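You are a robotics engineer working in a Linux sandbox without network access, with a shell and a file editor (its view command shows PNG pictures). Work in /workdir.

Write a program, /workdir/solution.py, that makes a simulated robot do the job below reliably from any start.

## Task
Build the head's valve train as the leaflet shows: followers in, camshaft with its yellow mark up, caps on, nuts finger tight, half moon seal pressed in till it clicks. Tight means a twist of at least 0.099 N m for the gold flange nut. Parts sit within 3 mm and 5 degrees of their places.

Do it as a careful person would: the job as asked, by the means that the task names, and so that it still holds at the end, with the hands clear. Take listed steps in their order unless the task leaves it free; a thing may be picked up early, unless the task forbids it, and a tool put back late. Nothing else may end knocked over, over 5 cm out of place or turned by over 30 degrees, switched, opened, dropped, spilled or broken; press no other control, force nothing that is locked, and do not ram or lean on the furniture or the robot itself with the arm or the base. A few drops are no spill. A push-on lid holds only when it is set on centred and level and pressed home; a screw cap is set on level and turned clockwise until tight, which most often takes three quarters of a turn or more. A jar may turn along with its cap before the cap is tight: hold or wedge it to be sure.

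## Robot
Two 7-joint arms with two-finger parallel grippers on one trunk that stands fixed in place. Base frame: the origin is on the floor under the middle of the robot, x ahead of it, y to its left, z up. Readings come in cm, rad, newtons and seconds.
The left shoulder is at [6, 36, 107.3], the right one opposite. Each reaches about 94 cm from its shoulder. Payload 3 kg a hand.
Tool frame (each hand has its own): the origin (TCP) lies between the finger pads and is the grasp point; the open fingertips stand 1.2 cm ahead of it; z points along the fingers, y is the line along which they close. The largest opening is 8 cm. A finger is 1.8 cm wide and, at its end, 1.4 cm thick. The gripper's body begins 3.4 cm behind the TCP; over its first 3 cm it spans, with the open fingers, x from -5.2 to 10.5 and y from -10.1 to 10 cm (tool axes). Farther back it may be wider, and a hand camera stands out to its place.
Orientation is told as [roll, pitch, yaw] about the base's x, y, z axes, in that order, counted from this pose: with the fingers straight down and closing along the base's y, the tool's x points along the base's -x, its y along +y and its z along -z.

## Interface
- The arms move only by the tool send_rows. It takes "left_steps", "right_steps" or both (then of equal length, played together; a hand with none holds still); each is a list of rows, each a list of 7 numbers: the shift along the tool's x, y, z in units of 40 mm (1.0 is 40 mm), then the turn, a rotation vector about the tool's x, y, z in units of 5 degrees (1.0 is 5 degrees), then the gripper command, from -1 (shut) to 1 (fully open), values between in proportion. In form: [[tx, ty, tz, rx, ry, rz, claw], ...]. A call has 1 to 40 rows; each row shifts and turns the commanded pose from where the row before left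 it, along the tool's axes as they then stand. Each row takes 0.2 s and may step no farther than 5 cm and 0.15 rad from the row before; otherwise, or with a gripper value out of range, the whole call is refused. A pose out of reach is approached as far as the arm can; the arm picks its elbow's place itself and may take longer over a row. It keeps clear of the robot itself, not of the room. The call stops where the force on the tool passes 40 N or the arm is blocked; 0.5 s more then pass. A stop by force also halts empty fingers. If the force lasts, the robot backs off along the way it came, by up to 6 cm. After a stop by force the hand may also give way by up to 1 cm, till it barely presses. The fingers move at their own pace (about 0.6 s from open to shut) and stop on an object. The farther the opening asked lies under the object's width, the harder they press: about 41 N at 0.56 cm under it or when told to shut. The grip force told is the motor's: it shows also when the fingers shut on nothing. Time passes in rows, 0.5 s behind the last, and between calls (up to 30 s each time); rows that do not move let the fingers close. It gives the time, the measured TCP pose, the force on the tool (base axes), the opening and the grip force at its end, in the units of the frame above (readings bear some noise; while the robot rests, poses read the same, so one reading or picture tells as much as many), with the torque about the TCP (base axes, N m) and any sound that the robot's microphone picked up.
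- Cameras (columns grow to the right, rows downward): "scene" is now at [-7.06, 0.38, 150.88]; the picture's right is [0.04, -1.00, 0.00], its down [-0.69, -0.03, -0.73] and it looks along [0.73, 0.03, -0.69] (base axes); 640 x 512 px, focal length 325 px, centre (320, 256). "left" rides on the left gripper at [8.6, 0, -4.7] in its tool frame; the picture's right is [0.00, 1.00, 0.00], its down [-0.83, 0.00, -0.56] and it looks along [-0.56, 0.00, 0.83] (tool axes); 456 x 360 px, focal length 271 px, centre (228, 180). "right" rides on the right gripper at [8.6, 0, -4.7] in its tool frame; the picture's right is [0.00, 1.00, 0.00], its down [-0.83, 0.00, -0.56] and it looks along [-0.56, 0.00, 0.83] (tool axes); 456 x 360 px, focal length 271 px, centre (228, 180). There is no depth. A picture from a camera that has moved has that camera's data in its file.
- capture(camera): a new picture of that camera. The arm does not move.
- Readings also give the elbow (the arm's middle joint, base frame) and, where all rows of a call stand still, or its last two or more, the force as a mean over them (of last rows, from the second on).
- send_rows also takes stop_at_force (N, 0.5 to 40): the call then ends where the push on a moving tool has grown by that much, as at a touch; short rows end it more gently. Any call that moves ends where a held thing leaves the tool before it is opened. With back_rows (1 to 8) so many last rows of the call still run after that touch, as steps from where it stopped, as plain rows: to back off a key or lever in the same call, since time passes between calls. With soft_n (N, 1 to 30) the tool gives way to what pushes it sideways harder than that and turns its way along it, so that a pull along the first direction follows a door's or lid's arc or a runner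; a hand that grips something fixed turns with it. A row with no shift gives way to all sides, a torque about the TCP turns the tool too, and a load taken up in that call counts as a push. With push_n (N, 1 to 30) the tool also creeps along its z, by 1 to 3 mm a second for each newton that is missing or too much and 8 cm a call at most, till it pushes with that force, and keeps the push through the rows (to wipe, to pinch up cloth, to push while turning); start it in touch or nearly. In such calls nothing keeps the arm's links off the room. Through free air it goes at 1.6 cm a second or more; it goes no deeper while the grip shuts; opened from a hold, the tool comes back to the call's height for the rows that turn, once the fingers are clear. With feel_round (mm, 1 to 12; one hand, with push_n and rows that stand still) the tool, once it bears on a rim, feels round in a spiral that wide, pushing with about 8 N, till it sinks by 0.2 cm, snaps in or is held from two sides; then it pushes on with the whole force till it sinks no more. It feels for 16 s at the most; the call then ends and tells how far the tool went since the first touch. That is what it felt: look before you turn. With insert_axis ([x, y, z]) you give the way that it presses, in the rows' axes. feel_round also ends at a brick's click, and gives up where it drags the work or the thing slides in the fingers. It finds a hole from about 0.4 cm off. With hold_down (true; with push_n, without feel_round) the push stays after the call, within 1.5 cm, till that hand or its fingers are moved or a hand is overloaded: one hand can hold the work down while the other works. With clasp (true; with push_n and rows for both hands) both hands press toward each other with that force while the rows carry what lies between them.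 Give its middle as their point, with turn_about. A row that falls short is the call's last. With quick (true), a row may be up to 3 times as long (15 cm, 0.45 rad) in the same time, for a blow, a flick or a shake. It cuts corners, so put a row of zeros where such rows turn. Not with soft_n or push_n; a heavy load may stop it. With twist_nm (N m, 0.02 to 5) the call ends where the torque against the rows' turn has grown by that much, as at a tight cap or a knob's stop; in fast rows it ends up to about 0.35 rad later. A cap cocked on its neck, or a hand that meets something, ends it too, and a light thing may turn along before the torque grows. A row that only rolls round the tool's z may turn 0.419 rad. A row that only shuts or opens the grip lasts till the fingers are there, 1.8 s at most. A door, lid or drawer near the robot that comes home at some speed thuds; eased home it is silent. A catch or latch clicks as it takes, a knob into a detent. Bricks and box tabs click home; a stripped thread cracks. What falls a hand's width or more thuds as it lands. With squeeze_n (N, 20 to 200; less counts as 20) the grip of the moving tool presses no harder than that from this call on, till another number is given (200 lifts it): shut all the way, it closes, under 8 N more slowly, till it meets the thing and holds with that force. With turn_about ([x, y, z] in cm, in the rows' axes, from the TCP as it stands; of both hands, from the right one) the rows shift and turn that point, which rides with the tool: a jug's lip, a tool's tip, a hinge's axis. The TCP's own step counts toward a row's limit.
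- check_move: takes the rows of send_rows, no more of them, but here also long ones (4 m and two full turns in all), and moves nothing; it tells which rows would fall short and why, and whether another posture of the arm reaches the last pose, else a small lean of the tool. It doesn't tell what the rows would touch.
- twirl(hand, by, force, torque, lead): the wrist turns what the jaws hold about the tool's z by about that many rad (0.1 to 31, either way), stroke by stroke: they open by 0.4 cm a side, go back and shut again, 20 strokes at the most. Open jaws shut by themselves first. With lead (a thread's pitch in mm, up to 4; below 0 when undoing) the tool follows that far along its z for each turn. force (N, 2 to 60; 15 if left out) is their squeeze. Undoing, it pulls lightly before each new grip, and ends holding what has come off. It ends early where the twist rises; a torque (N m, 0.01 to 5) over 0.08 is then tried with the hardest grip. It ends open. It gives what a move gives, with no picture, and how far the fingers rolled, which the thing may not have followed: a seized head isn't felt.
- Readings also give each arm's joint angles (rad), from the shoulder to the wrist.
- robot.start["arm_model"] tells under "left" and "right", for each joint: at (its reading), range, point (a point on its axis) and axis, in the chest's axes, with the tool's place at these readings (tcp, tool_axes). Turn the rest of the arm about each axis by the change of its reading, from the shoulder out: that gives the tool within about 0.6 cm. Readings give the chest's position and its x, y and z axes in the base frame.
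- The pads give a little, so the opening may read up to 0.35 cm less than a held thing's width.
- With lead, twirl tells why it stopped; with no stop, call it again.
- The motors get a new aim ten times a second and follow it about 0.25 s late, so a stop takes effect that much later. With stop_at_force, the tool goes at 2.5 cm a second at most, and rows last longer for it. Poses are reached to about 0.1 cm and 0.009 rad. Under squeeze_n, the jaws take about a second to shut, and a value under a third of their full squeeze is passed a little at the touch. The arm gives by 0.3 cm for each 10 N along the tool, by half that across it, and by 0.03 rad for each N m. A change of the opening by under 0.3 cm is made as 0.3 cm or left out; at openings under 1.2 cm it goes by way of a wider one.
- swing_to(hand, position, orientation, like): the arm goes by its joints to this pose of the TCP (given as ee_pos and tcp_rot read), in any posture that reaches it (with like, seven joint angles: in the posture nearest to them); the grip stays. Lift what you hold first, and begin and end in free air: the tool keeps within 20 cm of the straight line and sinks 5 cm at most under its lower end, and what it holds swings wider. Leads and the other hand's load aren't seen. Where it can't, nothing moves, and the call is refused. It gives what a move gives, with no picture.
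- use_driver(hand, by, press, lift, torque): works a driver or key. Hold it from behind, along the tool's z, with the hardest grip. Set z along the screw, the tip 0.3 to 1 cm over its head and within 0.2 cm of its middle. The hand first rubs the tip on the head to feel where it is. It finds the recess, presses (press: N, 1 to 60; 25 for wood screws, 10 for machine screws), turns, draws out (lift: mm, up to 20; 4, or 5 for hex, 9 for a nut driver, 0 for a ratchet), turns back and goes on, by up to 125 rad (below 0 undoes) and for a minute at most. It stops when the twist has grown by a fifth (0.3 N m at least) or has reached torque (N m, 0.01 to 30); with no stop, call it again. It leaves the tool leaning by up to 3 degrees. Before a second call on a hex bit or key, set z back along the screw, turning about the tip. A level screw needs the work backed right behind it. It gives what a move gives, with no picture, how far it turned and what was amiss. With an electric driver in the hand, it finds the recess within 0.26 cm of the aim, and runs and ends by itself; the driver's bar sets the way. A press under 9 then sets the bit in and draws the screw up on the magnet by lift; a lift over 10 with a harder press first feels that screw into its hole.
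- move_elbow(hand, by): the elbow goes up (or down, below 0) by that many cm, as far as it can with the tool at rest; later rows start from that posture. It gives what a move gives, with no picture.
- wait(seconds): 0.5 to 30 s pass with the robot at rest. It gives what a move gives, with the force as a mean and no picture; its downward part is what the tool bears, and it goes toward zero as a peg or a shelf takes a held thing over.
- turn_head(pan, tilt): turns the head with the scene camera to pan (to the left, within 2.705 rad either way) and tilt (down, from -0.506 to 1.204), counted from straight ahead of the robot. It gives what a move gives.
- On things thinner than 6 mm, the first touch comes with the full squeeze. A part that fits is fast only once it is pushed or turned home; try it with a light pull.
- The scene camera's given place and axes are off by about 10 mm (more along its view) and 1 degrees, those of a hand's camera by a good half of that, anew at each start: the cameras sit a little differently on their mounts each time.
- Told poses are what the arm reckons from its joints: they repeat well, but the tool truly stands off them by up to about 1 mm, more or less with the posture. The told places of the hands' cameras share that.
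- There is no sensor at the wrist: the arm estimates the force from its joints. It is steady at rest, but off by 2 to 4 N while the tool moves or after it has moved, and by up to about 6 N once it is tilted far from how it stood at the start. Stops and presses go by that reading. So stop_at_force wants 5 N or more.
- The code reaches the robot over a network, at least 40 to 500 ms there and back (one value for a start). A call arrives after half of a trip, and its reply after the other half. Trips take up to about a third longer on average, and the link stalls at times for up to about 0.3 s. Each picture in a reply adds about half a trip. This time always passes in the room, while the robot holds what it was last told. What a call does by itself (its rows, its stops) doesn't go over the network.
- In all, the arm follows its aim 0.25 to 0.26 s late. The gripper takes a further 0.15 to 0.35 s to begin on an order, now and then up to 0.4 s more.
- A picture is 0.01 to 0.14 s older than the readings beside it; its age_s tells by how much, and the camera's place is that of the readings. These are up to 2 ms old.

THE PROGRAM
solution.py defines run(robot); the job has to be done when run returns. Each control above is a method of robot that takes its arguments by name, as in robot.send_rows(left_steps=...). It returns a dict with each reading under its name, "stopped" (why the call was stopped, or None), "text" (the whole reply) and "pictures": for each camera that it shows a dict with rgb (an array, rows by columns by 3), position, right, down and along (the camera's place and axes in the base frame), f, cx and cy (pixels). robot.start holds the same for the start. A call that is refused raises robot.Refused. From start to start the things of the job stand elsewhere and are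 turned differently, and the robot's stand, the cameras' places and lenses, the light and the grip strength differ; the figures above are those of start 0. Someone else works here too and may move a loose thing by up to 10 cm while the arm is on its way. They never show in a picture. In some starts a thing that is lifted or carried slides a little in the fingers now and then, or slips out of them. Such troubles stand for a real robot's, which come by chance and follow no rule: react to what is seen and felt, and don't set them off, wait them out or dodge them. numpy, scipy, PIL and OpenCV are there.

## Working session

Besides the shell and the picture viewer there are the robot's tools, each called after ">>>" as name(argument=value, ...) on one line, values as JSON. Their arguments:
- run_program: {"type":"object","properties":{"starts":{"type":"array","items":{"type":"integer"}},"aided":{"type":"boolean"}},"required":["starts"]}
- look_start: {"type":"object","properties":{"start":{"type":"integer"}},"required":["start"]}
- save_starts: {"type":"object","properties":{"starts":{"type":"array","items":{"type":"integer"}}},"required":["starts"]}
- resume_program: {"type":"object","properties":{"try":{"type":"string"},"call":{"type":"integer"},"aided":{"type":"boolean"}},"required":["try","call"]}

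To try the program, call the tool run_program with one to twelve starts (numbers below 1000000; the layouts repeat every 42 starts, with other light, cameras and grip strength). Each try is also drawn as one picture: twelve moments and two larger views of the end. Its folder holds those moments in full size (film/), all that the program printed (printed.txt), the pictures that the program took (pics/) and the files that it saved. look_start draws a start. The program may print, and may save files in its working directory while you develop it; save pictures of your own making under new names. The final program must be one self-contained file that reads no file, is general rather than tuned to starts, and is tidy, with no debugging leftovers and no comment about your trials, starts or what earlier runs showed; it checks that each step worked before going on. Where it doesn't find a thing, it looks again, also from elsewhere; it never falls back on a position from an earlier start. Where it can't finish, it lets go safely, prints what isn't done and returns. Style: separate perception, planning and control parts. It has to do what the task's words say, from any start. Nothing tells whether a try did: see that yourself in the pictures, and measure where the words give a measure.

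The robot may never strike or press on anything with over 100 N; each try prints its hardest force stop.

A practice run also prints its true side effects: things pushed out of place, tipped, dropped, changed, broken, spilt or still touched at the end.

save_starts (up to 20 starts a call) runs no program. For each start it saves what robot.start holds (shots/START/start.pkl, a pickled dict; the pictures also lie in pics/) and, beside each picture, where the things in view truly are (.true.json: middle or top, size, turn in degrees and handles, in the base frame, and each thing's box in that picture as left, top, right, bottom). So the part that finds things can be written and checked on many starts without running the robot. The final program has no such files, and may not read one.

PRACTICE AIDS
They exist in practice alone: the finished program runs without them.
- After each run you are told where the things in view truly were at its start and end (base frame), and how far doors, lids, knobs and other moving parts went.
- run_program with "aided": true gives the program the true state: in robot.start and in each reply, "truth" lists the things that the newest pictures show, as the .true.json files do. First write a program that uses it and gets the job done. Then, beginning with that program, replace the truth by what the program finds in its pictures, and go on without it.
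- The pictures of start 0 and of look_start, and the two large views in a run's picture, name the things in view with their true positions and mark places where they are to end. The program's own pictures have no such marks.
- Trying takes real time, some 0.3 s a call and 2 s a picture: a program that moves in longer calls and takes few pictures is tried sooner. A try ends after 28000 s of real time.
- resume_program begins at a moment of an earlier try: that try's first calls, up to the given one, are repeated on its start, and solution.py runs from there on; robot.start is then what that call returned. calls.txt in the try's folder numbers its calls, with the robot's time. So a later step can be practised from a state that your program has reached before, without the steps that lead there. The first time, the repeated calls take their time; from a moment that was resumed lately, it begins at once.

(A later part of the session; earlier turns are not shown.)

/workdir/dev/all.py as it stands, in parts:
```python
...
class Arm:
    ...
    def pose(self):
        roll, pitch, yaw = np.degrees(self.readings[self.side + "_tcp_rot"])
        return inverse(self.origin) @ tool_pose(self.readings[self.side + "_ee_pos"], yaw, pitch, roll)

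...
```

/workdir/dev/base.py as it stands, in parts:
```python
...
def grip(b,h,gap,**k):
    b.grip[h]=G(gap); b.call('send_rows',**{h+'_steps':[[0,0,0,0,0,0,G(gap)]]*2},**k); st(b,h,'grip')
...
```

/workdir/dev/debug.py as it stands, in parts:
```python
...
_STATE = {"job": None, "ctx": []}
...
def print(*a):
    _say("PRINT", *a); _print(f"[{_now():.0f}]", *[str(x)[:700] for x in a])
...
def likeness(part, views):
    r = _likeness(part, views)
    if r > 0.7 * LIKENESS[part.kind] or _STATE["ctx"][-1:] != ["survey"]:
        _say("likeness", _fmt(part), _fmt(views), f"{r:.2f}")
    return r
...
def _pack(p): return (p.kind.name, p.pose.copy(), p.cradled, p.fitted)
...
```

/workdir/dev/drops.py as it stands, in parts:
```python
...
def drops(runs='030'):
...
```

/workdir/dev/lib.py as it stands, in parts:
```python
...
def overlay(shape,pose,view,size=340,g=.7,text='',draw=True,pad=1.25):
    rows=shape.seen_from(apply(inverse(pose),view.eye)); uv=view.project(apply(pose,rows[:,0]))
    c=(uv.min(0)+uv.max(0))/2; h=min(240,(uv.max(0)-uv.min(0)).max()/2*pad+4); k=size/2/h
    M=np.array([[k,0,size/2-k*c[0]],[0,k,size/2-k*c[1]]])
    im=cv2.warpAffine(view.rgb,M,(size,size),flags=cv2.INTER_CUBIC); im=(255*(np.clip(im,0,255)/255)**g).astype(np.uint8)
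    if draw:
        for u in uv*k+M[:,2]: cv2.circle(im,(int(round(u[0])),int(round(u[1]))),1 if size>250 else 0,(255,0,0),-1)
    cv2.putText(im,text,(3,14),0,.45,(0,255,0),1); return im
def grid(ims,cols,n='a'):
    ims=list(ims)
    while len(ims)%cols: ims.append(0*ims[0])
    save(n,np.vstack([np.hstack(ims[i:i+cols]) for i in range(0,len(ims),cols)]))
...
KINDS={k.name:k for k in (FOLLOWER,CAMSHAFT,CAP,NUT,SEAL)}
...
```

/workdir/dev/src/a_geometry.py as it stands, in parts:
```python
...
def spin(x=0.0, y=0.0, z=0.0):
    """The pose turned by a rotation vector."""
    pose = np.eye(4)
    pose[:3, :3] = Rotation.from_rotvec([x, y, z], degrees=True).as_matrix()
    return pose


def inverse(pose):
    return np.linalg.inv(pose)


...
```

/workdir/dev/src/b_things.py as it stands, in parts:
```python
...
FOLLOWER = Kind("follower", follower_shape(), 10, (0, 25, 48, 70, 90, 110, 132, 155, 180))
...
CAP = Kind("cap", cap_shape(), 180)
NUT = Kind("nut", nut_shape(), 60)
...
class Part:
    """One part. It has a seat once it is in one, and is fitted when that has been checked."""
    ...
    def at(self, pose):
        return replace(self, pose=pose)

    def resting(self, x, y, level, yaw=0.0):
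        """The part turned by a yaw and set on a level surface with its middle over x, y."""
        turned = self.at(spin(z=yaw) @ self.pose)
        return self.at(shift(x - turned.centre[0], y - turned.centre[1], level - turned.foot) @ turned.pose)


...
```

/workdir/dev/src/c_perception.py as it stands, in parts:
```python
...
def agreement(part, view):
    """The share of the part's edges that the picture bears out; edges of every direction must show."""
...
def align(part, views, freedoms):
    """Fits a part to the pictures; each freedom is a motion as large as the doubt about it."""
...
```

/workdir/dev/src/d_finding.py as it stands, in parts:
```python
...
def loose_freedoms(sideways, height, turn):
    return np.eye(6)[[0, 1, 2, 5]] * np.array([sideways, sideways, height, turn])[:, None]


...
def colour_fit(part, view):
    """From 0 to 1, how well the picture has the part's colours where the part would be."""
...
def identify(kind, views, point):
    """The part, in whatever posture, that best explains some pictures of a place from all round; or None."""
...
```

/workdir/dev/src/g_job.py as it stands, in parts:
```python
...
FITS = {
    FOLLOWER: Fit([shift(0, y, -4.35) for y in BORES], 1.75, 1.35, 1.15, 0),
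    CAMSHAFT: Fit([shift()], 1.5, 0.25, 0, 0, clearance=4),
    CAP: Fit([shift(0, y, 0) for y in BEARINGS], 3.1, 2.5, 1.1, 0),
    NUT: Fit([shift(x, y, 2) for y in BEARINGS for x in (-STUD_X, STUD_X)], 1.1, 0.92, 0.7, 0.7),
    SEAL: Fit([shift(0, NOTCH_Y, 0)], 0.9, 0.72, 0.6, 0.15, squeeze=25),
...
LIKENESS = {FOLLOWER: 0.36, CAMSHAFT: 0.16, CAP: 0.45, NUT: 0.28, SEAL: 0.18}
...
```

```bash
cd /workdir; sed -n 300,600p dev/src/g_job.py
```

```text
        self.arms = self.bench.arms
        self.part = None
        self.done = []

    def prepare(self):
        bench = self.bench
        bench.find_head()
        for arm in sorted(self.arms, key=lambda arm: arm.parked):
            bench.calibrate(arm)
        for kind in (FOLLOWER, CAMSHAFT, NUT, CAP):
            bench.search(kind)
        for point, distance in (((0, -7, FLOOR_Z), 22), ((0, 7, FLOOR_Z), 22), ((-17, 17, BENCH_Z), 27)):
            with suppress(Trouble):
                bench.survey(point, distance)

    def plan(self, parts, goal):
        """The part that gets to the goal most easily, and its next leg."""
        bench, kind = self.bench, parts[0].kind
        upright = [part for part in parts if part.upright]
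        options = [(part, plan_direct(self.arms, bench.relief(part), part, goal)) for part in upright]
        if upright and not any(leg and (leg.cost < 4 or kind is CAMSHAFT) for _, leg in options):
            spots = bench.spots(kind)
            options += [(part, plan_relay(self.arms, bench.relief(part), part, goal, spots)) for part in upright]
        if not any(leg for _, leg in options):
            spots = bench.spots(kind, rough=True)
            options = [(part, plan_rescue(self.arms, bench.relief(part), part, spots)) for part in parts]
        options = [(part, leg) for part, leg in options if leg]
        if not options:
            self.part = parts[0]
            raise Lost(f"no way to bring the {kind.name} to its place")
        return min(options, key=lambda option: option[1].cost + (0 if option[1].last else 1))

    def grasp(self, part, leg):
        """Closes the fingers on a part; returns its pose in the tool's frame."""
        arm, width = leg.arm, leg.grip.width
        arm.opening = min(8.0, width + OPEN_TO_TAKE)
        self.bench.bring(arm, shift(z=3.5) @ leg.take)
        arm.go(shift(z=2.6 if part.kind is CAMSHAFT else 1.4) @ leg.take)
        if arm.touch(leg.take, 9, 0.4) and arm.pose[2, 3] > leg.take[2, 3] + 0.2:
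            arm.shunned.append(leg.take)
            arm.rise(3)
            raise Lost(f"something is in the way at the {part.kind.name}")
        arm.close(FITS[part.kind].squeeze)
        if not -0.4 < arm.gap - width < (0.12 if leg.grip.square else 0.3):
            self.let_go(arm)
            raise Lost(f"the fingers did not get the {part.kind.name} properly")
        off = (inverse(leg.take) @ arm.pose)[:3, 3]
        return shift(-off[0], 0, -off[2]) @ inverse(leg.grip.pose)

    def let_go(self, arm):
        arm.open_to(arm.gap + OPEN_TO_LEAVE + 0.1)
        arm.rise(4.5)

    def carry(self, hold, place, above):
        """Brings a held part over a place; returns the tool's pose for leaving it there."""
        arm = hold.arm
        if hold.part.kind is CAMSHAFT:
            self.bench.bring(arm, within_reach(arm, shift(z=above + 6) @ place @ inverse(hold.pose)), hold)
            hold.check()
            arm.go(within_reach(arm, shift(z=above + 5.5) @ place @ inverse(hold.pose)))
            arm.touch(shift(z=above + 0.5) @ place @ inverse(hold.pose), 12, 0.5)
        else:
            self.bench.bring(arm, shift(z=above) @ place @ inverse(hold.pose), hold)
        hold.check()
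        leave = place @ inverse(hold.pose)
        arm.go(shift(z=above - 0.4) @ leave)
        return leave

    def set_down(self, hold, place):
        """Lowers a held part onto whatever is under this place, and lets go."""
        arm = hold.arm
        leave = self.carry(hold, place, 2.2)
        if not arm.touch(shift(z=-0.9) @ leave, 6):
            raise Trouble(f"nothing bears the {hold.part.kind.name} there")
        hold.part.pose = arm.pose @ hold.pose
        if hold.part.kind is FOLLOWER and hold.part.upright and arm.pose[2, 3] > leave[2, 3] + 0.2:
            arm.feel_in(3)
            hold.part.pose = arm.pose @ hold.pose
        self.let_go(arm)

    def insert(self, hold, place):
        """Lowers a held part into its seat, feeling for the way in if it meets a rim, and lets go."""
        arm, part = hold.arm, hold.part
        fit, relief = FITS[part.kind], self.bench.relief(part)
        for width_mm in (3, 4, 5):
            leave = self.carry(hold, place, fit.meets - fit.let_go + 1.0)
            lower = np.array([shift(z=-depth) @ leave for depth in np.arange(0, fit.let_go - fit.rests + 0.26, 0.05)])
            roomy = np.isfinite(strain(arm, relief, lower, arm.gap + OPEN_TO_LEAVE, REACH + 0.4))
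            arm.touch(lower[max(0, np.cumprod(roomy).sum() - 1)], 12 if part.kind is CAMSHAFT else 6)
            seated, inside = leave[2, 3] - fit.let_go, fit.inside
            if arm.pose[2, 3] - seated > inside:
                rim = min(arm.pose[2, 3] - seated, fit.meets + 0.3)
                inside = max(inside, rim - (fit.meets - fit.inside) - 0.1)
                if arm.feel_in(width_mm) and part.kind is NUT:
                    inside = max(inside, fit.meets)
            if arm.pose[2, 3] - seated < inside:
                part.pose = shift(z=fit.rests - fit.let_go) @ place
                self.let_go(arm)
                return
        raise Trouble(f"the {part.kind.name} does not go in")

    def put_back(self, hold):
        """Frees the hand of a part that cannot be left where it was meant to go."""
        for _ in range(2):
            try:
                return self.set_down(hold, hold.part.pose)
            except Lost:
                raise
            except Trouble as trouble:
                print(trouble)
        hold.arm.touch(shift(z=BENCH_Z - hold.arm.aim[2, 3]) @ hold.arm.aim, 6, 0.5)
        self.let_go(hold.arm)
        raise Lost(f"the {hold.part.kind.name} was set down on the way")

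    def move(self, part, leg):
        """Takes a part along one leg; if it cannot be left at the end, it is put back."""
        held = self.grasp(part, leg)
        self.bench.taken.append(part.at(part.pose))
        part.cradled = False
        hold = Hold(leg.arm, part, held)
        try:
            leg.arm.go(shift(z=1.6) @ leg.arm.aim, 0.6)
            (self.insert if leg.last else self.set_down)(hold, leg.leave @ inverse(leg.grip.pose))
        except Lost:
            raise
        except Trouble:
            leg.arm.shunned.append(leg.leave)
            self.put_back(hold)
            raise

    def feel_seat(self, part):
        """Presses lightly on a part that was let go, and feels whether it has gone down into its seat."""
        top = apply(part.pose, [0, 0, part.shape.height])
        arm, flush = plan_press(self.arms, self.bench.relief(part), [top], range(0, 360, 30))
        above = FITS[part.kind].inside + 0.5
        arm.close(20)
        self.bench.bring(arm, shift(z=above + 0.5) @ flush)
        height = arm.press(flush, (above, -0.7), 7)
        if height < -0.4:
            raise Lost(f"the {part.kind.name} is not in its seat")
        if height > 0.25:
            part.pose, part.seat = shift(z=height) @ part.pose, None
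            raise Trouble(f"the {part.kind.name} has not gone down into its seat")

    def true_up(self, camshaft):
        """Rolls the camshaft in its bearings till its mark is up."""
        for _ in range(6):
            view = self.bench.overlook(np.array([0, SPROCKET_Y + 3, 0]), 17)
            seen = align(camshaft.at(np.eye(4)), [view], loose_freedoms(0.3, 0.3, 0.5))
            roll = mark_angle(seen.pose, view)
            if agreement(seen, view) < 0.6 * LIKENESS[CAMSHAFT] or np.linalg.norm(seen.pose[:3, 3]) > 0.35:
                raise Lost("the camshaft does not lie in its bearings")
            if roll is not None and abs(roll) < 2.5:
                return
            turned = camshaft.at(spin(y=np.clip(25 if roll is None else roll, -25, 25)))
            leg = plan_direct(self.arms, self.bench.relief(camshaft), turned, np.eye(4))
            if leg is None:
                break
            self.grasp(turned, leg)
            leg.arm.go(leg.leave)
            self.let_go(leg.arm)
        raise Trouble("the camshaft's mark is not up")

    def run_down(self, nut):
        """Turns a nut clockwise till the fingers slip over its corners."""
        stud, lowest = nut.pose[:3, 3], 2.4
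        strokes = plan_strokes(self.arms, self.bench.relief(nut), stud, lowest)
        arm, pitch, last = strokes.arm, strokes.pitch, strokes.first - strokes.sweep
        step = 7.5 if pitch else 20

        def turning(start, end, tips):
            count = int(np.ceil(abs(end - start) / step - 1e-6))
            return [nut_tool(stud, tips, yaw, pitch) for yaw in np.linspace(start, end, count + 1)[1:]]

        yaw = strokes.first - (strokes.first - yaw_of(nut.pose)) % 60
        turned, tips, slips = 0.0, 3.0, 0
        arm.opening = 2.3
        self.bench.bring(arm, nut_tool(stud, tips + 2, yaw, pitch))
        arm.go(nut_tool(stud, tips + 1, yaw, pitch))
        if arm.touch(nut_tool(stud, tips, yaw, pitch), 9):
            arm.rise(3)
            raise Trouble("the fingers do not get round the nut")
        arm.close(FITS[NUT].squeeze)
        flats, back = arm.gap, []
        if not 1.1 < flats < 1.34:
            self.let_go(arm)
            raise (Lost if flats < 1.0 else Trouble)("the fingers did not get the nut by its flats")
        while slips < 2:
            if turned > 9 * 360:
                raise Trouble("the nut turns and turns without getting tight")
            pressed = tips - (0.12 if turned < 540 else 0.03)
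            halfway = max(last, yaw - 30)
            arm.play(back + [nut_tool(stud, pressed, yaw, pitch)] + turning(yaw, halfway, pressed))
            gaps = [arm.gap]
            arm.play(turning(halfway, last, pressed) + [nut_tool(stud, pressed, last, pitch)])
            gaps.append(arm.gap)
            if min(gaps) < 1.0 or arm.off_aim():
                raise Trouble("the fingers lost the nut")
            slips = slips + 1 if max(gaps) > flats + 0.06 else 0
            turned += 0 if slips else yaw - last
            tips, yaw = max(lowest, 3.0 - 0.125 * turned / 360), strokes.first
            back = [2.2] + turning(last, yaw, pressed) + [nut_tool(stud, tips, yaw, pitch)] * 2 + [0.0]
        arm.open_to(2.3)
        arm.rise(3)
        if turned < 3.5 * 360:
            raise Trouble("the nut jams before it is down")

    def press_home(self, seal):
        """Presses the seal with the shut fingertips, harder each time, till it clicks."""
        for force, step in ((30, 0.1), (40, 0.2), (40, 0.35), (40, 0.5), (40, 0.5)):
            arm, flush = plan_press(self.arms, self.bench.relief(), [(0, NOTCH_Y + 0.7, 0)], (0, 180))
            arm.close(20)
            self.bench.bring(arm, shift(z=2.5) @ flush)
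            if arm.press(flush, (1.5, -4.5), force, step) < -0.7:
                raise Lost("the seal is not in its notch")
            if any(each.heard_click for each in self.arms):
                arm.rise(4)
                return
        raise Stuck("the seal does not click")

    def candidates(self, kind):
        """The loose parts that may be taken next: first any that has fallen over or lies in the head."""
        bench = self.bench
        for look in (lambda: bench.search(kind), lambda: bench.recover(kind, np.zeros(3)), None):
            parts = [part for part in bench.loose(kind) if part.seat is None]
            if parts:
                return [part for part in parts if part.in_head or not part.upright] or parts
            if look:
                bench.mistaken.clear()
                look()
        raise Stuck(f"no {kind.name} is to be seen")

    def fetch(self, kind, seat):
        """Takes the handiest part of a kind one leg nearer to a seat."""
        bench, goal = self.bench, shift(z=FITS[kind].let_go) @ seat
        self.part, leg = self.plan(self.candidates(kind), goal)
        if not leg.topples:
            bench.measure(self.part, leg)
            _, leg = self.plan([self.part], goal)
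        self.move(self.part, leg)
        if leg.last:
            self.part.seat = seat
        elif leg.topples:
            bench.parts.remove(self.part)
            bench.recover(kind, self.part.centre, [self.part.centre])

    def fit(self, kind, seat):
        """Gets some part of a kind into a seat for good, whatever happens to it on the way."""
        bench = self.bench
        settle = {CAMSHAFT: self.true_up, NUT: self.run_down, SEAL: self.press_home}.get(kind, self.feel_seat)
        for arm in self.arms:
            arm.heard_click = False
        for _ in range(self.TRIES):
            try:
                self.part = next((part for part in bench.parts if part.seat is seat), None)
                if self.part is None:
                    self.fetch(kind, seat)
                else:
                    settle(self.part)
                    self.part.fitted = True
                    return
            except Lost as trouble:
                print(trouble)
                bench.parts.remove(self.part)
                bench.mistaken.append(self.part)
                bench.recover(kind, bench.working_arm.pose[:3, 3])
            except Trouble as trouble:
                print(trouble)
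        raise Stuck(f"gave up on a {kind.name}")

    def build(self):
        self.prepare()
        for kind, fit in FITS.items():
            for seat in fit.seats:
                self.fit(kind, seat)
                self.done.append(kind)

    def withdraw(self):
        for arm in self.arms:
            with suppress(Trouble):
                self.bench.park(arm)


def run(robot):
    job = Job(robot)
    try:
        job.build()
    except (Stuck, Trouble) as trouble:
        print("stopped:", trouble)
    job.withdraw()
    for kind, fit in FITS.items():
        if job.done.count(kind) < len(fit.seats):
            print(f"not done: {len(fit.seats) - job.done.count(kind)} x {kind.name}")
```

```bash
cd /workdir; cat dev/debug.py; cat dev/lib.py; cat dev/drops.py dev/ed.py dev/plan_test.py dev/resume.py dev/x_skip.py dev/x_drop.py
```

```text
# ---- DEV WRAPPER (not part of the final file) ----
import pickle as _pk, time as _tm, traceback as _tb
np.set_printoptions(precision=2, suppress=True, linewidth=200)
_LOG = []
_STATE = {"job": None, "ctx": []}
def _now():
    j = _STATE["job"]
    return j.arms[0].readings.get("time", 0) if j else 0
def _say(*a):
    _print(f"[{_now():7.1f}]", "  " * len(_STATE["ctx"]), *a, flush=True, file=_FILE)
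_print, _FILE = print, open("log.txt", "w")
def print(*a):
    _say("PRINT", *a); _print(f"[{_now():.0f}]", *[str(x)[:700] for x in a])
def _p(T):
    e = Rotation.from_matrix(T[:3, :3]).as_euler("ZYX", degrees=True)
    return f"({T[0,3]:.2f} {T[1,3]:.2f} {T[2,3]:.2f} | {e[0]:.1f} {e[1]:.1f} {e[2]:.1f})"
def _t(T):
    return _p(T @ FINGERS_DOWN)
def _fmt(a):
    if isinstance(a, Part): return f"{a.kind.name}{_p(a.pose)}"
    if isinstance(a, Kind): return a.name
    if isinstance(a, Arm): return a.side
    if isinstance(a, Leg): return f"Leg[{a.arm.side} take{_t(a.take)} leave{_t(a.leave)} last={a.last} w={a.grip.width} cost={a.cost:.2f}]"
    if isinstance(a, Hold): return "hold" + _p(a.pose)
    if isinstance(a, str): return a[:20].replace("\n", " ")
    if isinstance(a, View): return f"view{getattr(a,'number','?')}"
    if isinstance(a, np.ndarray) and a.shape == (4, 4): return _p(a)
    if isinstance(a, (list, tuple)): return "[" + ", ".join(_fmt(x) for x in a) + "]"
    if isinstance(a, (float, np.floating)): return f"{a:.3f}"
    return str(a)[:120]
def _trace(cls, name, args=True, result=True):
    f = getattr(cls, name)
    def g(self, *a, **k):
        _say(">", name, " ".join(_fmt(x) for x in a) if args and name not in ("plan", "grasp", "seen") else "") if name not in ("plan", "seen") else None
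        _STATE["ctx"].append(name); c = _tm.process_time()
        try:
            r = f(self, *a, **k)
        finally:
            _STATE["ctx"].pop()
        if result and r is not None: _say("<", name, _fmt(r), f"cpu {_tm.process_time()-c:.1f}")
        return r
    setattr(cls, name, g)
_TRUE = {"cam follower": "follower", "new camshaft": "camshaft", "cam cap": "cap", "gold flange nut": "nut", "half moon seal": "seal"}
def _look(self):
    reply = self.robot.capture(camera=self.side)
    pic = reply["pictures"][self.side]
    v = View(pic, self.pose, self.mount, self.gap); v.number = len(_LOG); v.truth = reply.get("truth")
    j = _STATE["job"]
    cv2.imwrite(f"v{len(_LOG)}.png", np.ascontiguousarray(pic["rgb"][..., ::-1]))
    _LOG.append(dict(f=pic["f"], cx=pic["cx"], cy=pic["cy"], tool=self.pose, mount=self.mount, origin=self.origin,
                     side=self.side, truth=reply.get("truth"), ctx=list(_STATE["ctx"]), time=_now(), gap=self.gap,
                     parts=[(p.kind.name, p.pose.copy(), p.fitted) for p in j.bench.parts], rest=j.bench.rest))
    near = ""
    if v.truth:
        tcp = (self.origin @ self.pose)[:3, 3]
        ts = [t for t in v.truth if t["name"] in _TRUE]
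        if ts:
            t = min(ts, key=lambda t: np.linalg.norm(t["centre"] - tcp))
            if np.linalg.norm(t["centre"] - tcp) < 12:
                near = f"true {_TRUE[t['name']]} head {apply(inverse(self.origin), t['centre'])} tool {apply(inverse(self.origin @ self.pose), t['centre'])} yaw {t.get('yaw')} tilt {t.get('tilt')}"
    _say(f"look {v.number} {self.side} {_t(self.pose)}", near, "q", np.round(self.readings[self.side + "_joint angles"], 1) if not near else "")
    return v
Arm.look = _look
def _link5(self):
    m = self.robot.start["arm_model"][self.side]; J = [dict(point=p, axis=a, at=t) for p, a, t in zip(m["point"], m["axis"], m["at"])]
    q = self.readings[self.side + "_joint angles"]; T = np.eye(4)
    for j, a in list(zip(J, q))[:5]:
        p = np.array(j["point"], float); T = T @ shift(*p) @ spin(*np.degrees(a - j["at"]) * np.array(j["axis"])) @ shift(*-p)
    w = apply(T, J[5]["point"]); ax = T[:3, :3] @ np.array(J[5]["axis"]) * np.sign(J[5]["axis"][1]) * -self.sign
    C = inverse(self.origin) @ shift(*self.readings["chest position"])
    return apply(C, w), C[:3, :3] @ ax
def _rack(self):
    w, ax = _link5(self)
    pts = apply(inverse(RACK_POSE), [w + k * ax for k in (0, 4, 8)])
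    d = np.linalg.norm(np.maximum(np.c_[-1 - pts[:, 0], -1 - pts[:, 1], pts[:, 2] - 16.5], 0), axis=1).min() - 5.5
    if d < 3 and not np.allclose(self.origin, np.eye(4)): _say("RACK", self.side, f"{d:.1f}", "wrist", w, "model", wrist_at(self, self.pose), "left", ax)
_play = Arm.play
def _play2(self, steps, **o):
    _STATE["calls"] = _STATE.get("calls", 0) + (len(steps) + 39) // 40
    try:
        r = _play(self, steps, **o)
    finally:
        R = self.readings; s = self.side
        snd = [l for l in R.get("text", "").split("\n") if any(w in l.lower() for w in ("sound", "hear", "click", "snap", "thud", "crack", "microphone"))]
        _rack(self)
        q = R[s + "_joint angles"]; odd = bool(self.contorted)
        if odd != _STATE.get("odd" + s, False): _STATE["odd" + s] = odd; _say("POSTURE", s, "odd" if odd else "fine", q, _t(self.pose))
        if not R["stopped"] and "push_n" not in o and self.off_aim(): _say("OFF AIM", _t(self.aim), _t(self.pose), R[s + "_joint angles"], R[s + "_ft_force"])
        if o or R["stopped"] or snd or VERBOSE or _STATE["ctx"][-1:] == ["run_down"]:
            _say(f"#{_STATE['calls'] + len(_LOG)}", s, len(steps), {k: v for k, v in o.items() if k != "insert_axis"}, _t(self.pose), "gap", self.gap, "F", R[s + "_ft_force"], *(["T", R[s + "_ft_torque"]] if _STATE["ctx"][-1:] == ["run_down"] else []), "|", (R["stopped"] or "").replace("the force on the tool changed by as much as was asked", "TOUCH").replace("stopped in ", "")[:150], snd or "")
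    return r
Arm.play = _play2
VERBOSE = False
_swing = Arm.swing_home
def _swing2(self):
    q = self.readings[self.side + "_joint angles"]; _STATE["calls"] = _STATE.get("calls", 0) + 1
    _swing(self); _say("SWING", self.side, q, "->", self.readings[self.side + "_joint angles"], self.readings["stopped"])
Arm.swing_home = _swing2
for _c, _ns in [(Bench, "find_head calibrate survey search measure"), (Hold, "seen"), (Arm, "press"), (Job, "plan grasp set_down insert feel_seat true_up run_down press_home fit")]:
    for _n in _ns.split():
        if hasattr(_c, _n): _trace(_c, _n)
_likeness = likeness
def likeness(part, views):
    r = _likeness(part, views)
    if r > 0.7 * LIKENESS[part.kind] or _STATE["ctx"][-1:] != ["survey"]:
        _say("likeness", _fmt(part), _fmt(views), f"{r:.2f}")
    return r
_mark = mark_angle
def mark_angle(pose, view):
    r = _mark(pose, view)
    if _STATE["ctx"][-1:] == ["true_up"]: _say("mark", _p(pose), r)
    return r
_solve = Calibration.solve
def _solve2(self):
    _solve(self); _say("calib", len(self.sightings), [len(s[1]) for s in self.sightings], "head", _p(self.head), "mount", _p(inverse(CAMERA_MOUNT) @ self.mount), f"misfit {self.misfit:.3f}")
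Calibration.solve = _solve2
_SNAPS = []
_fit = Job.fit
def _pack(p): return (p.kind.name, p.pose.copy(), p.cradled, p.fitted)
def _fit2(self, kind, seat):
    b = self.bench; call = _STATE.get("calls", 0) + len(_LOG)
    _SNAPS.append(dict(call=call, kind=kind.name, done=[k.name for k in self.done], parts=[_pack(p) for p in b.parts], taken=[_pack(p) for p in b.taken], rest=b.rest,
                       surveys=[getattr(v, "number", None) for v in b.surveys], arms=[dict(origin=a.origin, mount=a.mount, aim=a.aim, opening=a.opening, parked=a.parked) for a in self.arms]))
    _say("SNAP", len(_SNAPS) - 1, "call", call)
    return _fit(self, kind, seat)
Job.fit = _fit2
_init = Job.__init__
def _init2(self, robot):
    _init(self, robot); _STATE["job"] = self
Job.__init__ = _init2
_run = run
def run(robot):
    try:
        _run(robot)
    except Exception:
        print(_tb.format_exc())
    finally:
        j = _STATE["job"]
        _pk.dump(dict(snaps=_SNAPS, views=_LOG, origins=[a.origin for a in j.arms], mounts=[a.mount for a in j.arms],
                      parts=[(p.kind.name, p.pose, p.fitted) for p in j.bench.parts], rest=j.bench.rest), open("log.pkl", "wb"))
        _say("END cpu", _tm.process_time())
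import sys,glob,pickle,json,os
_src=''.join(open(f).read() for f in sorted(glob.glob('/workdir/dev/src/*.py')))
exec(compile(_src,'/workdir/dev/all.py','exec'))
open('/workdir/dev/all.py','w').write(_src)
np.set_printoptions(precision=3,suppress=True,linewidth=170)
def save(n,im): cv2.imwrite(f"/workdir/view/{n}.png",np.clip(np.ascontiguousarray(im[...,::-1]),0,255).astype(np.uint8) if im.ndim==3 else im)
def camview(p):
    T=np.eye(4); T[:3,:3]=Rotation.from_matrix(np.stack([p['right'],p['down'],p['along']],1)).as_matrix(); T[:3,3]=p['position']
    return View(p,T,np.eye(4),99)
def overlay(shape,pose,view,size=340,g=.7,text='',draw=True,pad=1.25):
    rows=shape.seen_from(apply(inverse(pose),view.eye)); uv=view.project(apply(pose,rows[:,0]))
    c=(uv.min(0)+uv.max(0))/2; h=min(240,(uv.max(0)-uv.min(0)).max()/2*pad+4); k=size/2/h
    M=np.array([[k,0,size/2-k*c[0]],[0,k,size/2-k*c[1]]])
    im=cv2.warpAffine(view.rgb,M,(size,size),flags=cv2.INTER_CUBIC); im=(255*(np.clip(im,0,255)/255)**g).astype(np.uint8)
    if draw:
        for u in uv*k+M[:,2]: cv2.circle(im,(int(round(u[0])),int(round(u[1]))),1 if size>250 else 0,(255,0,0),-1)
    cv2.putText(im,text,(3,14),0,.45,(0,255,0),1); return im
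def grid(ims,cols,n='a'):
    ims=list(ims)
    while len(ims)%cols: ims.append(0*ims[0])
    save(n,np.vstack([np.hstack(ims[i:i+cols]) for i in range(0,len(ims),cols)]))
def load(run):
    import glob as _g
    d=sorted(_g.glob(f'/workdir/runs/{run:03d}_*'))[0] if isinstance(run,int) else '/workdir/runs/'+run
    L=pickle.load(open(d+'/log.pkl','rb')); L['dir']=d
    class _V:
        def __init__(s): s.c={}
        def __len__(s): return len(L['views'])
        def __getitem__(s,i):
            if i not in s.c:
                r=dict(L['views'][i])
                if 'rgb' not in r: r['rgb']=cv2.imread(f'{d}/v{i}.png')[...,::-1]
                v=View(r,r['tool'],r['mount'],r['gap']); v.rec=r; v.number=i; s.c[i]=v
            return s.c[i]
    L['V']=_V()
    return L
KINDS={k.name:k for k in (FOLLOWER,CAMSHAFT,CAP,NUT,SEAL)}
def tri(*obs):
    A=np.zeros((3,3)); b=np.zeros(3); rays=[]
    for v,u,w in obs:
        d=(v.tool@v.mount)[:3,:3]@np.r_[(np.array([u,w])-v.middle)/v.focal,1]; d/=np.linalg.norm(d); P=np.eye(3)-np.outer(d,d); A+=P; b+=P@v.eye; rays.append((P,v.eye))
    x=np.linalg.solve(A,b); return x.round(2),[round(float(np.linalg.norm(P@(x-e))),2) for P,e in rays]
def restore(run,snap):
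    L=load(run); S=L['snaps'][snap]; s=int(run.split('start')[1])%42
    class R: start=pickle.load(open(f'/workdir/shots/{s}/start.pkl','rb'))
    job=Job(R()); b=job.bench; un=lambda l:[Part(KINDS[n],p,cradled=c,fitted=f) for n,p,c,f in l]
    b.parts,b.taken,b.rest=un(S['parts']),un(S['taken']),S['rest']; b.surveys=[L['V'][i] for i in S['surveys'] if i is not None]
    for a,d in zip(job.arms,S['arms']): a.__dict__.update(d)
    return job,L
def _t(T):
    e=Rotation.from_matrix((T@FINGERS_DOWN)[:3,:3]).as_euler("ZYX",degrees=True); return f"({T[0,3]:.1f} {T[1,3]:.1f} {T[2,3]:.1f}|{e[0]:.0f} {e[1]:.0f} {e[2]:.0f})"
def spotmap(V,relief):
    s=bare_spots(V,relief); im=np.zeros((361,361,3))
    for v in V:
        c,p,sh=v.plan(np.array([0,0,BENCH_Z]),45,4); im[sh]=c[sh]
    im=255*(im/255)**.7
    k=np.round((s[:,:2]+45)*4).astype(int); im[k[:,1],k[:,0]]=im[k[:,1],k[:,0]]*.5+[0,120,0]; return im
exec(open('/workdir/dev/lib.py').read())
import re
def drops(runs='030'):
    out=[]
    for f in sorted(glob.glob(f'/workdir/runs/{runs}*/log.txt')):
        L=load(f.split('/')[-2]); T=open(f).read()
        for m in re.finditer(r'DROP (\w+) from \[(.*?)\] at \[(.*?)\] -> \[(.*?)\] yaw (\S+) tilt (\S+) views (\d+)',T):
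            c=np.array(m[4].split(),float); n=int(m[7]); tilt=float(m[6])
            if c[2]<-14: continue
            close=tilt>8 or c[2]>-8
            out.append(dict(L=L,run=f.split('start')[1].split('/')[0],kind=KINDS[m[1]],at=np.array(m[3].split(),float),c=c,yaw=float(m[5]),tilt=tilt,n=n,close=close))
    return out
def crop(v,c,r,size=160,text=''):
    u=v.project(c); h=r*v.focal/np.linalg.norm(v.eye-c); k=size/2/h
    im=cv2.warpAffine(v.rgb,np.array([[k,0,size/2-k*u[0]],[0,k,size/2-k*u[1]]]),(size,size),flags=cv2.INTER_CUBIC)
    im=(255*(np.clip(im,0,255)/255)**.7).astype(np.uint8); cv2.putText(im,text,(2,12),0,.42,(0,255,0),1); return im
import re
def sub(f,a,b):
    import glob
    p=glob.glob('/workdir/dev/src/'+f+'*')[0]; s=open(p).read(); assert s.count(a)==1,(f,s.count(a),a); open(p,'w').write(s.replace(a,b))
def redef(f,name,new,indent=0):
    """replace def/class `name` (at given indent) by new text"""
    import glob
    p=glob.glob('/workdir/dev/src/'+f+'*')[0]; L=open(p).read().split('\n'); pad=' '*indent
    idx=[i for i,l in enumerate(L) if re.match(pad+r'(def|class) '+name+r'\b',l)]; assert len(idx)==1,(name,idx)
    i=idx[0]; j=i+1
    while j<len(L) and (not L[j].strip() or L[j].startswith(pad+' ')): j+=1
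    while not L[j-1].strip(): j-=1
    while L[i-1].startswith(pad+'@'): i-=1
    if new: L[i:j]=new.strip('\n').split('\n')
    else:
        while j<len(L) and not L[j].strip(): j+=1
        del L[i:j]
    open(p,'w').write('\n'.join(L))
exec(open('/workdir/dev/lib.py').read())
import time
class FakeRobot:
    start=None
def layout(s):
    T={}
    for f in glob.glob(f'/workdir/shots/{s}/pics/*.true.json'):
        for t in json.load(open(f))['things']: T[(t['name'],tuple(t['centre']))]=t
    return list(T.values())
HEADS={**{s:(79.54,-11) for s in (6,11,14,28,40,41)},7:(79.54,9),20:(79.54,-21),16:(64.54,-36)}
def setup(s):
    r=FakeRobot(); r.start=pickle.load(open(f'/workdir/shots/{s}/start.pkl','rb'))
    job=Job(r); b=job.bench
    o=shift(*HEADS.get(s,(79.54,-1)),84.05)
    for a in job.arms: a.rebase(o)
    things=layout(s); N={"cam follower":FOLLOWER,"new camshaft":CAMSHAFT,"cam cap":CAP,"gold flange nut":NUT}
    for t in things:
        if t['name'] in N:
            k=N[t['name']]; b.parts.append(Part(k,inverse(o)@shift(*t['centre'])@spin(z=t['yaw']+90)@shift(*-k.shape.centre)))
    b.rest=b.loose(CAMSHAFT)[0].pose if b.loose(CAMSHAFT) else None
    caps=sorted(b.loose(CAP),key=lambda p:p.pose[0,3])
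    if len(caps)==3:
        d=caps[2].pose[:3,3]-caps[0].pose[:3,3]; d/=np.linalg.norm(d); c=caps[1].pose[:3,3]+11.1*d
        job.seal=Part(SEAL,shift(c[0],c[1],-9.47)@spin(z=np.degrees(np.arctan2(d[1],d[0]))),cradled=True)
    # fake bare spots
    sc=4; m=np.zeros((361,361),np.uint8); px=lambda p:np.round((np.array(p)[...,:2]+45)*sc).astype(np.int32)
    cv2.rectangle(m,tuple(px([-23,-45]).tolist()),tuple(px([12,33]).tolist()),1,-1)
    for kinds,pad in (((FOLLOWER,),3.6),((CAP,NUT),3.0)):
        pts=np.array([p.centre for p in b.parts if p.kind in kinds]+([job.seal.centre] if CAP in kinds and len(caps)==3 else []))
        if len(pts)>2:
            (cx,cy),(w,h),a=cv2.minAreaRect(pts[:,:2].astype(np.float32)); cv2.fillConvexPoly(m,px(cv2.boxPoints(((cx,cy),(w+2*pad,h+2*pad),a))),0)
    if b.rest is not None: cv2.fillConvexPoly(m,px(apply(b.rest,[[-3.6,-17,0],[3.6,-17,0],[3.6,14,0],[-3.6,14,0]])),0)
    cv2.rectangle(m,tuple(px([-9,-17]).tolist()),tuple(px([9,17]).tolist()),0,-1)
    room=cv2.distanceTransform(m,cv2.DIST_L2,5)/sc; yy,xx=np.nonzero(room>1.5)
    job.spots=np.c_[xx/sc-45,yy/sc-45,0*xx+BENCH_Z,room[yy,xx]]
    return job,o
def _t(T):
    e=Rotation.from_matrix((T@FINGERS_DOWN)[:3,:3]).as_euler("ZYX",degrees=True); return f"({T[0,3]:.1f} {T[1,3]:.1f}|{e[0]:.0f} {e[1]:.0f} {e[2]:.0f})"
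def simulate(s,verbose):
    global bare_spots
    job,o=setup(s); b=job.bench; bare_spots=lambda v,r:job.spots
    out=[]
    for kind,fit in FITS.items():
        if kind is SEAL: b.parts.append(job.seal)
        line=''
        for seat in fit.seats:
            goal=shift(z=fit.let_go)@seat
            for n in range(5):
                try: part,leg=job.plan(b.loose(kind),goal)
                except (Trouble,ValueError) as t: line+=' XX'; 
                else:
                    if verbose: print(kind.name,leg.arm.side,_t(leg.take),_t(leg.leave),leg.last,round(leg.cost,2),stretch(leg.arm,np.array([leg.take,leg.leave])).round(1),leg.grip.width)
                    line+=f" {leg.arm.side[0]}{leg.cost:.1f}"+(f"d{apply(leg.grip.pose,[[.9,0,1.2],[-.9,0,1.2]])[:,2].min():.1f}" if kind is FOLLOWER and apply(leg.grip.pose,[[.9,0,1.2],[-.9,0,1.2]])[:,2].min()>1.05 else "")+("" if leg.grip.square else "~"+_t(leg.take)+_t(leg.leave))+('' if leg.last else '>')
                    if kind in (FOLLOWER,CAP,NUT): b.taken.append(part.at(part.pose))
                    part.cradled=False; part.pose=leg.leave@inverse(leg.grip.pose)
                    if not leg.last: continue
                    part.pose=shift(z=-fit.let_go)@part.pose; part.fitted=True
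                    if kind is NUT:
                        try: st=plan_strokes(job.arms,b.relief(part),part.pose[:3,3],2.4); line+=f"[{st.arm.side[0]}{st.pitch}/{st.sweep}]"
                        except Trouble: line+='[XX]'
                    if kind is SEAL:
                        try: a,p=plan_press(job.arms,b.relief(),[part.pose[:3,3]+[0,.7,0]],(0,180)); line+=f"[{a.side[0]}{_t(p)}]"
                        except Trouble: line+='[XX]'
                break
        out.append(kind.name[:3]+line)
    print(s,' | '.join(out),flush=True)
if __name__=='__main__':
    for s in [int(a) for a in sys.argv[1:] if a!='v']: simulate(s,'v' in sys.argv)
"""python dev/resume.py RUN SNAP [count] [extra.py..] -> builds solution.py that goes on from that snapshot; prints the call number"""
exec(open('/workdir/dev/lib.py').read())
import base64,subprocess
L=load(sys.argv[1]); S=L['snaps'][int(sys.argv[2])]; count=int(sys.argv[3]) if len(sys.argv)>3 else 99
_b=restore(sys.argv[1],int(sys.argv[2]))[0].bench; S['spots']=bare_spots(_b.surveys[-6:],_b.relief()).astype(np.float32)[::3]
open('/workdir/dev/x_resume.py','w').write(f'''
import base64 as _b64
_S = _pk.loads(_b64.b64decode({base64.b64encode(pickle.dumps(json.loads(json.dumps(S,default=lambda a:a.tolist())))).decode()!r}))
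_K = {{k.name: k for k in FITS}}
bare_spots = lambda views, relief: np.array(_S["spots"])
def _build(self):
    b = self.bench; un = lambda l: [Part(_K[n], np.array(p), cradled=c, fitted=f) for n, p, c, f in l]
    b.parts, b.taken, b.rest = un(_S["parts"]), un(_S["taken"]), np.array(_S["rest"])
    self.done = [_K[n] for n in _S["done"]]
    for a, d in zip(self.arms, _S["arms"]):
        a.origin, a.mount, a.aim, a.opening, a.parked = np.array(d["origin"]), np.array(d["mount"]), np.array(d["aim"]), d["opening"], d["parked"]
    if "_first" in globals(): _first(self)
    for kind, seat in [(k, s) for k, f in FITS.items() for s in f.seats][len(self.done):][:{count}]:
        self.fit(kind, seat); self.done.append(kind)
Job.build = _build
''')
subprocess.run(['/workdir/dev/build.sh','dev/x_resume.py']+sys.argv[4:]); print('resume at call',S['call'],S['kind'])
Job.run_down = lambda self, nut: None

def _build(self):
    b = self.bench; self.prepare(); b.search(SEAL)
    rng = np.random.default_rng(int(abs(self.arms[0].origin[0, 3]) * 1e4) % 9973)
    seen = {}
    def note(v, arm):
        for t in v.truth or []:
            if t["name"] in _TRUE: yield _TRUE[t["name"]], apply(inverse(arm.origin), t["centre"]), t
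    for kind in [FOLLOWER] * 6 + [NUT] * 4 + [CAP] * 3 + [SEAL]:
        try:
            fit = FITS[kind]; seat = fit.seats[rng.integers(len(fit.seats))]; goal = shift(z=fit.let_go) @ seat
            if not b.loose(kind): continue
            part, leg = self.plan(b.loose(kind), goal)
            try: b.measure(part, leg)
            except Lost: b.parts.remove(part); continue
            _, leg = self.plan([part], goal); arm = leg.arm
            held = self.grasp(part, leg); part.cradled = False
            arm.go(shift(z=1.6) @ arm.aim, 0.6)
            way = route(arm, b.relief(part), shift(z=1.6) @ leg.leave, apply(held, part.shape.points[::3]))
            k = int(rng.uniform(0.15, 1.0) * len(way)); start = part.centre
            arm.play(way[:max(1, k - 1)]) if k > 38 else None
            arm.opening = 0.0
            rows = way[max(1, k - 1) if k > 38 else 0:k]
            arm.play(rows + [arm.gap + 0.9] + [way[min(k, len(way) - 1)]] * 3)
            at = arm.pose[:3, 3]; b.parts.remove(part); arm.rise(4)
            others = [p.centre for p in b.loose(kind)] + seen.get(kind.name, [])
            v = b.overlook(np.r_[at[:2], BENCH_Z + 0.6 if np.any(np.abs(at[:2]) > [7, 16]) else FLOOR_Z], 27); arm = min(self.arms, key=lambda a: a.parked)
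            new = lambda l: [(c, t) for n, c, t in l if n == kind.name and all(np.linalg.norm(c - o) > 1.6 for o in others)]
            found = new(note(v, arm))
            if not found:
                class _S: truth = self.arms[0].robot.capture(camera="scene").get("truth")
                found = new(note(_S, arm))
            if not found: _say("DROP", kind.name, "from", start, "at", at, "-> unseen"); continue
            c, t = min(found, key=lambda f: np.linalg.norm(f[0] - at)); seen.setdefault(kind.name, []).append(c)
            n0 = v.number
            _say("DROP", kind.name, "from", start, "at", at, "->", c, "yaw", t.get("yaw"), "tilt", t.get("tilt"), "views", n0)
            b.parts.append(Part(kind, shift(*c - kind.shape.centre + [0, 0, 0.3]), fitted=True))
            if c[2] > -14 and (t.get("tilt", 0) > 8 or c[2] > -8):
                v1 = b.overlook(c, 15); b.overlook(c, 15, unlike=v1.eye)
        except Trouble as e:
            print("trouble", e)
Job.build = _build
```

```bash
cd /workdir; python - <<'E'
import re
p='dev/debug.py'; s=open(p).read()
s=s.replace('def _pack(p): return (p.kind.name, p.pose.copy(), p.cradled, p.fitted)','''def _pack(p): return (p.kind.name, p.pose.copy(), p.cradled, p.fitted, None if p.seat is None else [s is p.seat for s in FITS[p.kind].seats].index(True))''')
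s=s.replace('surveys=[getattr(v, "number", None) for v in b.surveys]','surveys=[getattr(v, "number", None) for _, v in b.surveys]')
s=s.replace('"find_head calibrate survey search measure"','"find_head calibrate survey search measure recover inspect newcomers"')
s=s.replace('"plan grasp set_down insert feel_seat true_up run_down press_home fit"','"plan grasp set_down insert feel_seat true_up run_down press_home fit put_back"')
s=s.replace('''    if r > 0.7 * LIKENESS[part.kind] or _STATE["ctx"][-1:] != ["survey"]:''','''    if (r > 0.7 * LIKENESS[part.kind] or _STATE["ctx"][-1:] == ["measure"]) and not _STATE.get("quiet"):''')
s=s.replace('''_mark = mark_angle''','''_clearest = clearest
def clearest(parts, views):
    _STATE["quiet"] = True
    try: return _clearest(parts, views)
    finally: _STATE["quiet"] = False
_mark = mark_angle''')
open(p,'w').write(s)
p='dev/lib.py'; s=open(p).read()
s=s.replace("un=lambda l:[Part(KINDS[n],p,cradled=c,fitted=f) for n,p,c,f in l]","un=lambda l:[Part(KINDS[n],p,cradled=c,fitted=f,seat=None if not k or k[0] is None else FITS[KINDS[n]].seats[k[0]]) for n,p,c,f,*k in l]")
s=s.replace("b.surveys=[L['V'][i] for i in S['surveys'] if i is not None]","b.surveys=[(job.arms[L['V'][i].rec['side']=='right'],L['V'][i]) for i in S['surveys'] if i is not None]")
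open(p,'w').write(s)
p='dev/plan_test.py'; s=open(p).read()
s=s.replace("if kind in (FOLLOWER,CAP,NUT): b.taken.append(part.at(part.pose))","b.taken.append(part.at(part.pose))")
s=s.replace("part.cradled=False; part.pose=leg.leave@inverse(leg.grip.pose)","part.cradled=False; part.pose=leg.leave@inverse(leg.grip.pose); line+='T'*leg.topples")
open(p,'w').write(s)
E
cat > /tmp/t1.py <<'E'
exec(open('/workdir/dev/drops.py').read())
import time
D=drops()
print(len(D))
for i,d in enumerate(D):
    if not d['close']: continue
    V=d['L']['V']; views=[V[d['n']+1],V[d['n']+2]]
    t=time.process_time()
    p=identify(d['kind'],views,d['c']+[.6,-.5,.5])
    if p is None: print(i,'none'); continue
    print(i,d['run'],d['kind'].name,d['c'],'tilt',d['tilt'],'->',(p.centre-d['c']).round(2),round(np.degrees(np.arccos(p.pose[2,2]))),'lik %.2f'%(likeness(p,views)/LIKENESS[p.kind]),'%.1fs'%(time.process_time()-t),flush=True)
E
python /tmp/t1.py
```

```text
55
2 0 follower [ 1.79  2.79 -1.27] tilt 0.0 -> [-0.09  0.07 -0.02] 3 lik 1.65 4.8s
3 0 follower [-16.37  17.14 -10.57] tilt 90.0 -> [ 0.62 -0.56  2.07] 111 lik 0.58 4.7s
5 0 nut [ -9.32 -16.53 -11.6 ] tilt 180.0 -> [-0.01  0.05  0.06] 180 lik 2.48 0.9s
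7 0 nut [ -9.83 -21.93 -10.7 ] tilt 90.0 -> [-0.04  0.03  0.13] 90 lik 1.37 1.1s
8 0 cap [ -7.73 -19.74 -10.4 ] tilt 162.0 -> [ 0.09 -0.05 -0.08] 163 lik 1.15 4.1s
10 0 cap [ -7.04 -25.04  -9.3 ] tilt 26.0 -> [-0.15  0.14  0.02] 19 lik 1.40 4.0s
12 1 follower [-10.85  16.14 -10.57] tilt 90.0 -> [ 0.77 -0.51  1.62] 114 lik 0.46 4.6s
13 1 follower [ 0.14  2.81 -1.55] tilt 42.0 -> [-0.1  -0.16 -0.09] 40 lik 1.43 4.2s
16 14 follower [-4.35 17.29 -9.7 ] tilt 20.0 -> [-0.09  0.01  0.1 ] 17 lik 1.13 4.4s
19 14 follower [-1.78 21.31 -9.26] tilt 71.0 -> [-0.04 -0.02 -0.11] 70 lik 1.47 4.4s
20 14 follower [-2.18 17.41 -9.26] tilt 104.0 -> [-0.07 -0.02  0.01] 103 lik 0.97 4.4s
23 14 nut [-0.17 -1.98 -3.86] tilt 0.0 -> [ 0.02 -0.03 -0.03] 5 lik 1.16 1.2s
24 14 nut [-0.17 12.52 -3.86] tilt 0.0 -> [-0.03 -0.01 -0.02] 0 lik 1.34 1.0s
26 14 seal [-0.17  6.52 -2.86] tilt 64.0 -> [ 0.17 -0.26 -0.01] 81 lik 2.33 2.8s
27 16 follower [ 3.29 23.71 -9.22] tilt 90.0 -> [ 2.93 -1.65 -0.58] 6 lik 1.21 4.8s
32 16 nut [2.33 9.71 3.18] tilt 0.0 -> [ 0.04 -0.09 -0.02] 0 lik 1.70 1.0s
33 16 nut [-20.92  -9.85 -11.62] tilt 180.0 -> [ 0.02 -0.07  0.09] 180 lik 2.39 1.1s
34 16 nut [ 0.43  6.6  -3.72] tilt 90.0 -> [ 0.07 -0.07 -0.01] 90 lik 0.84 1.1s/tmp/t1.py:11: RuntimeWarning: invalid value encountered in arccos
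  print(i,d['run'],d['kind'].name,d['c'],'tilt',d['tilt'],'->',(p.centre-d['c']).round(2),round(np.degrees(np.arccos(p.pose[2,2]))),'lik %.2f'%(likeness(p,views)/LIKENESS[p.kind]),'%.1fs'%(time.process_time()-t),flush=True)
Traceback (most recent call last):
  File "/tmp/t1.py", line 11, in <module>
    print(i,d['run'],d['kind'].name,d['c'],'tilt',d['tilt'],'->',(p.centre-d['c']).round(2),round(np.degrees(np.arccos(p.pose[2,2]))),'lik %.2f'%(likeness(p,views)/LIKENESS[p.kind]),'%.1fs'%(time.process_time()-t),flush=True)
                                                                                            ~~~~~^^^^^^^^^^^^^^^^^^^^^^^^^^^^^^^^^^^^
ValueError: cannot convert float NaN to integer
```

```bash
cd /workdir; sed -i 's/np.arccos(p.pose\[2,2\])/np.arccos(np.clip(p.pose[2,2],-1,1))/; s/if not d\[.close.\]: continue/if not d["close"] or i<35: continue/' /tmp/t1.py; python /tmp/t1.py; cat > /tmp/t2.py <<'E'
exec(open('/workdir/dev/drops.py').read())
D=drops(); ims=[]
for i in (3,12,27):
    d=D[i]; V=d['L']['V']; views=[V[d['n']+1],V[d['n']+2]]
    best=[]
    for yaw in range(0,360,6):
        p=Part(FOLLOWER,spin(x=90)).resting(*d['c'][:2],d['c'][2]-1.48,yaw); best.append((likeness(p,views),yaw,p))
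    l,yaw,p=max(best,key=lambda b:b[0]); p=align(p,views,loose_freedoms(.2,.3,4))
    print(i,l,yaw,likeness(p,views),[ (round(agreement(p,v),2),colour_fit(p,v)) for v in views],p.centre-d['c'])
    q=identify(FOLLOWER,views,d['c']+[.6,-.5,.5])
    for v in views: ims+=[overlay(p.shape,p.pose,v,size=260,pad=1.8,draw=False),overlay(p.shape,p.pose,v,size=260,pad=1.8)]
    ims+=[overlay(q.shape,q.pose,v,size=260,pad=1.8) for v in views[:1]]
grid(ims,5)
E
python /tmp/t2.py
```

```text
55
35 16 nut [ 2.38 -9.49  3.18] tilt 0.0 -> [ 0.03 -0.1   0.01] 0 lik 1.91 1.0s
37 16 cap [-11.88 -25.73 -10.32] tilt 180.0 -> [ 0.01 -0.12 -0.07] 179 lik 1.28 4.0s
39 21 follower [ 0.01 -2.69 -3.07] tilt 0.0 -> [-0.03 -0.04  0.04] 0 lik 1.60 4.8s
40 21 follower [ 0.08  3.09 -1.87] tilt 137.0 -> [-0.04 -0.13  0.14] 138 lik 1.23 4.9s
42 21 follower [-0.01 12.39 -3.17] tilt 180.0 -> [ 0.07 -0.1  -0.05] 180 lik 1.24 4.6s
43 21 follower [ -5.84 -17.1  -10.67] tilt 90.0 -> [ 0.33  1.12 -0.55] 110 lik 1.06 5.1s
46 21 nut [ -3.58 -11.    -2.07] tilt 180.0 -> [-0.03 -0.05  0.18] 180 lik 1.73 1.0s
48 21 cap [ -1.98 -12.69  -1.87] tilt 23.0 -> [0.14 0.03 0.21] 18 lik 0.77 4.3s
49 21 cap [0.01 0.01 1.03] tilt 0.0 -> [-0.07  1.76 -0.23] 13 lik 0.37 4.1s
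51 7 follower [-0.29 -2.78 -1.78] tilt 133.0 -> [-0.02  0.02  0.03] 134 lik 1.12 4.8s
52 7 follower [ -9.62  16.76 -10.78] tilt 180.0 -> [-0.18  0.09 -0.06] 172 lik 1.28 4.8s
3 0.31528377209762715 312 0.32890125669376563 [(np.float64(0.31), True), (np.float64(0.35), True)] [-0.023  0.011  0.081]
12 0.18177789590602716 144 0.20551297399860374 [(np.float64(0.24), True), (np.float64(0.17), True)] [-0.058 -0.021 -0.126]
27 0.13512041162151348 210 0.20176675117835563 [(np.float64(0.25), True), (np.float64(0.15), True)] [ 0.278 -0.036  0.076]
```

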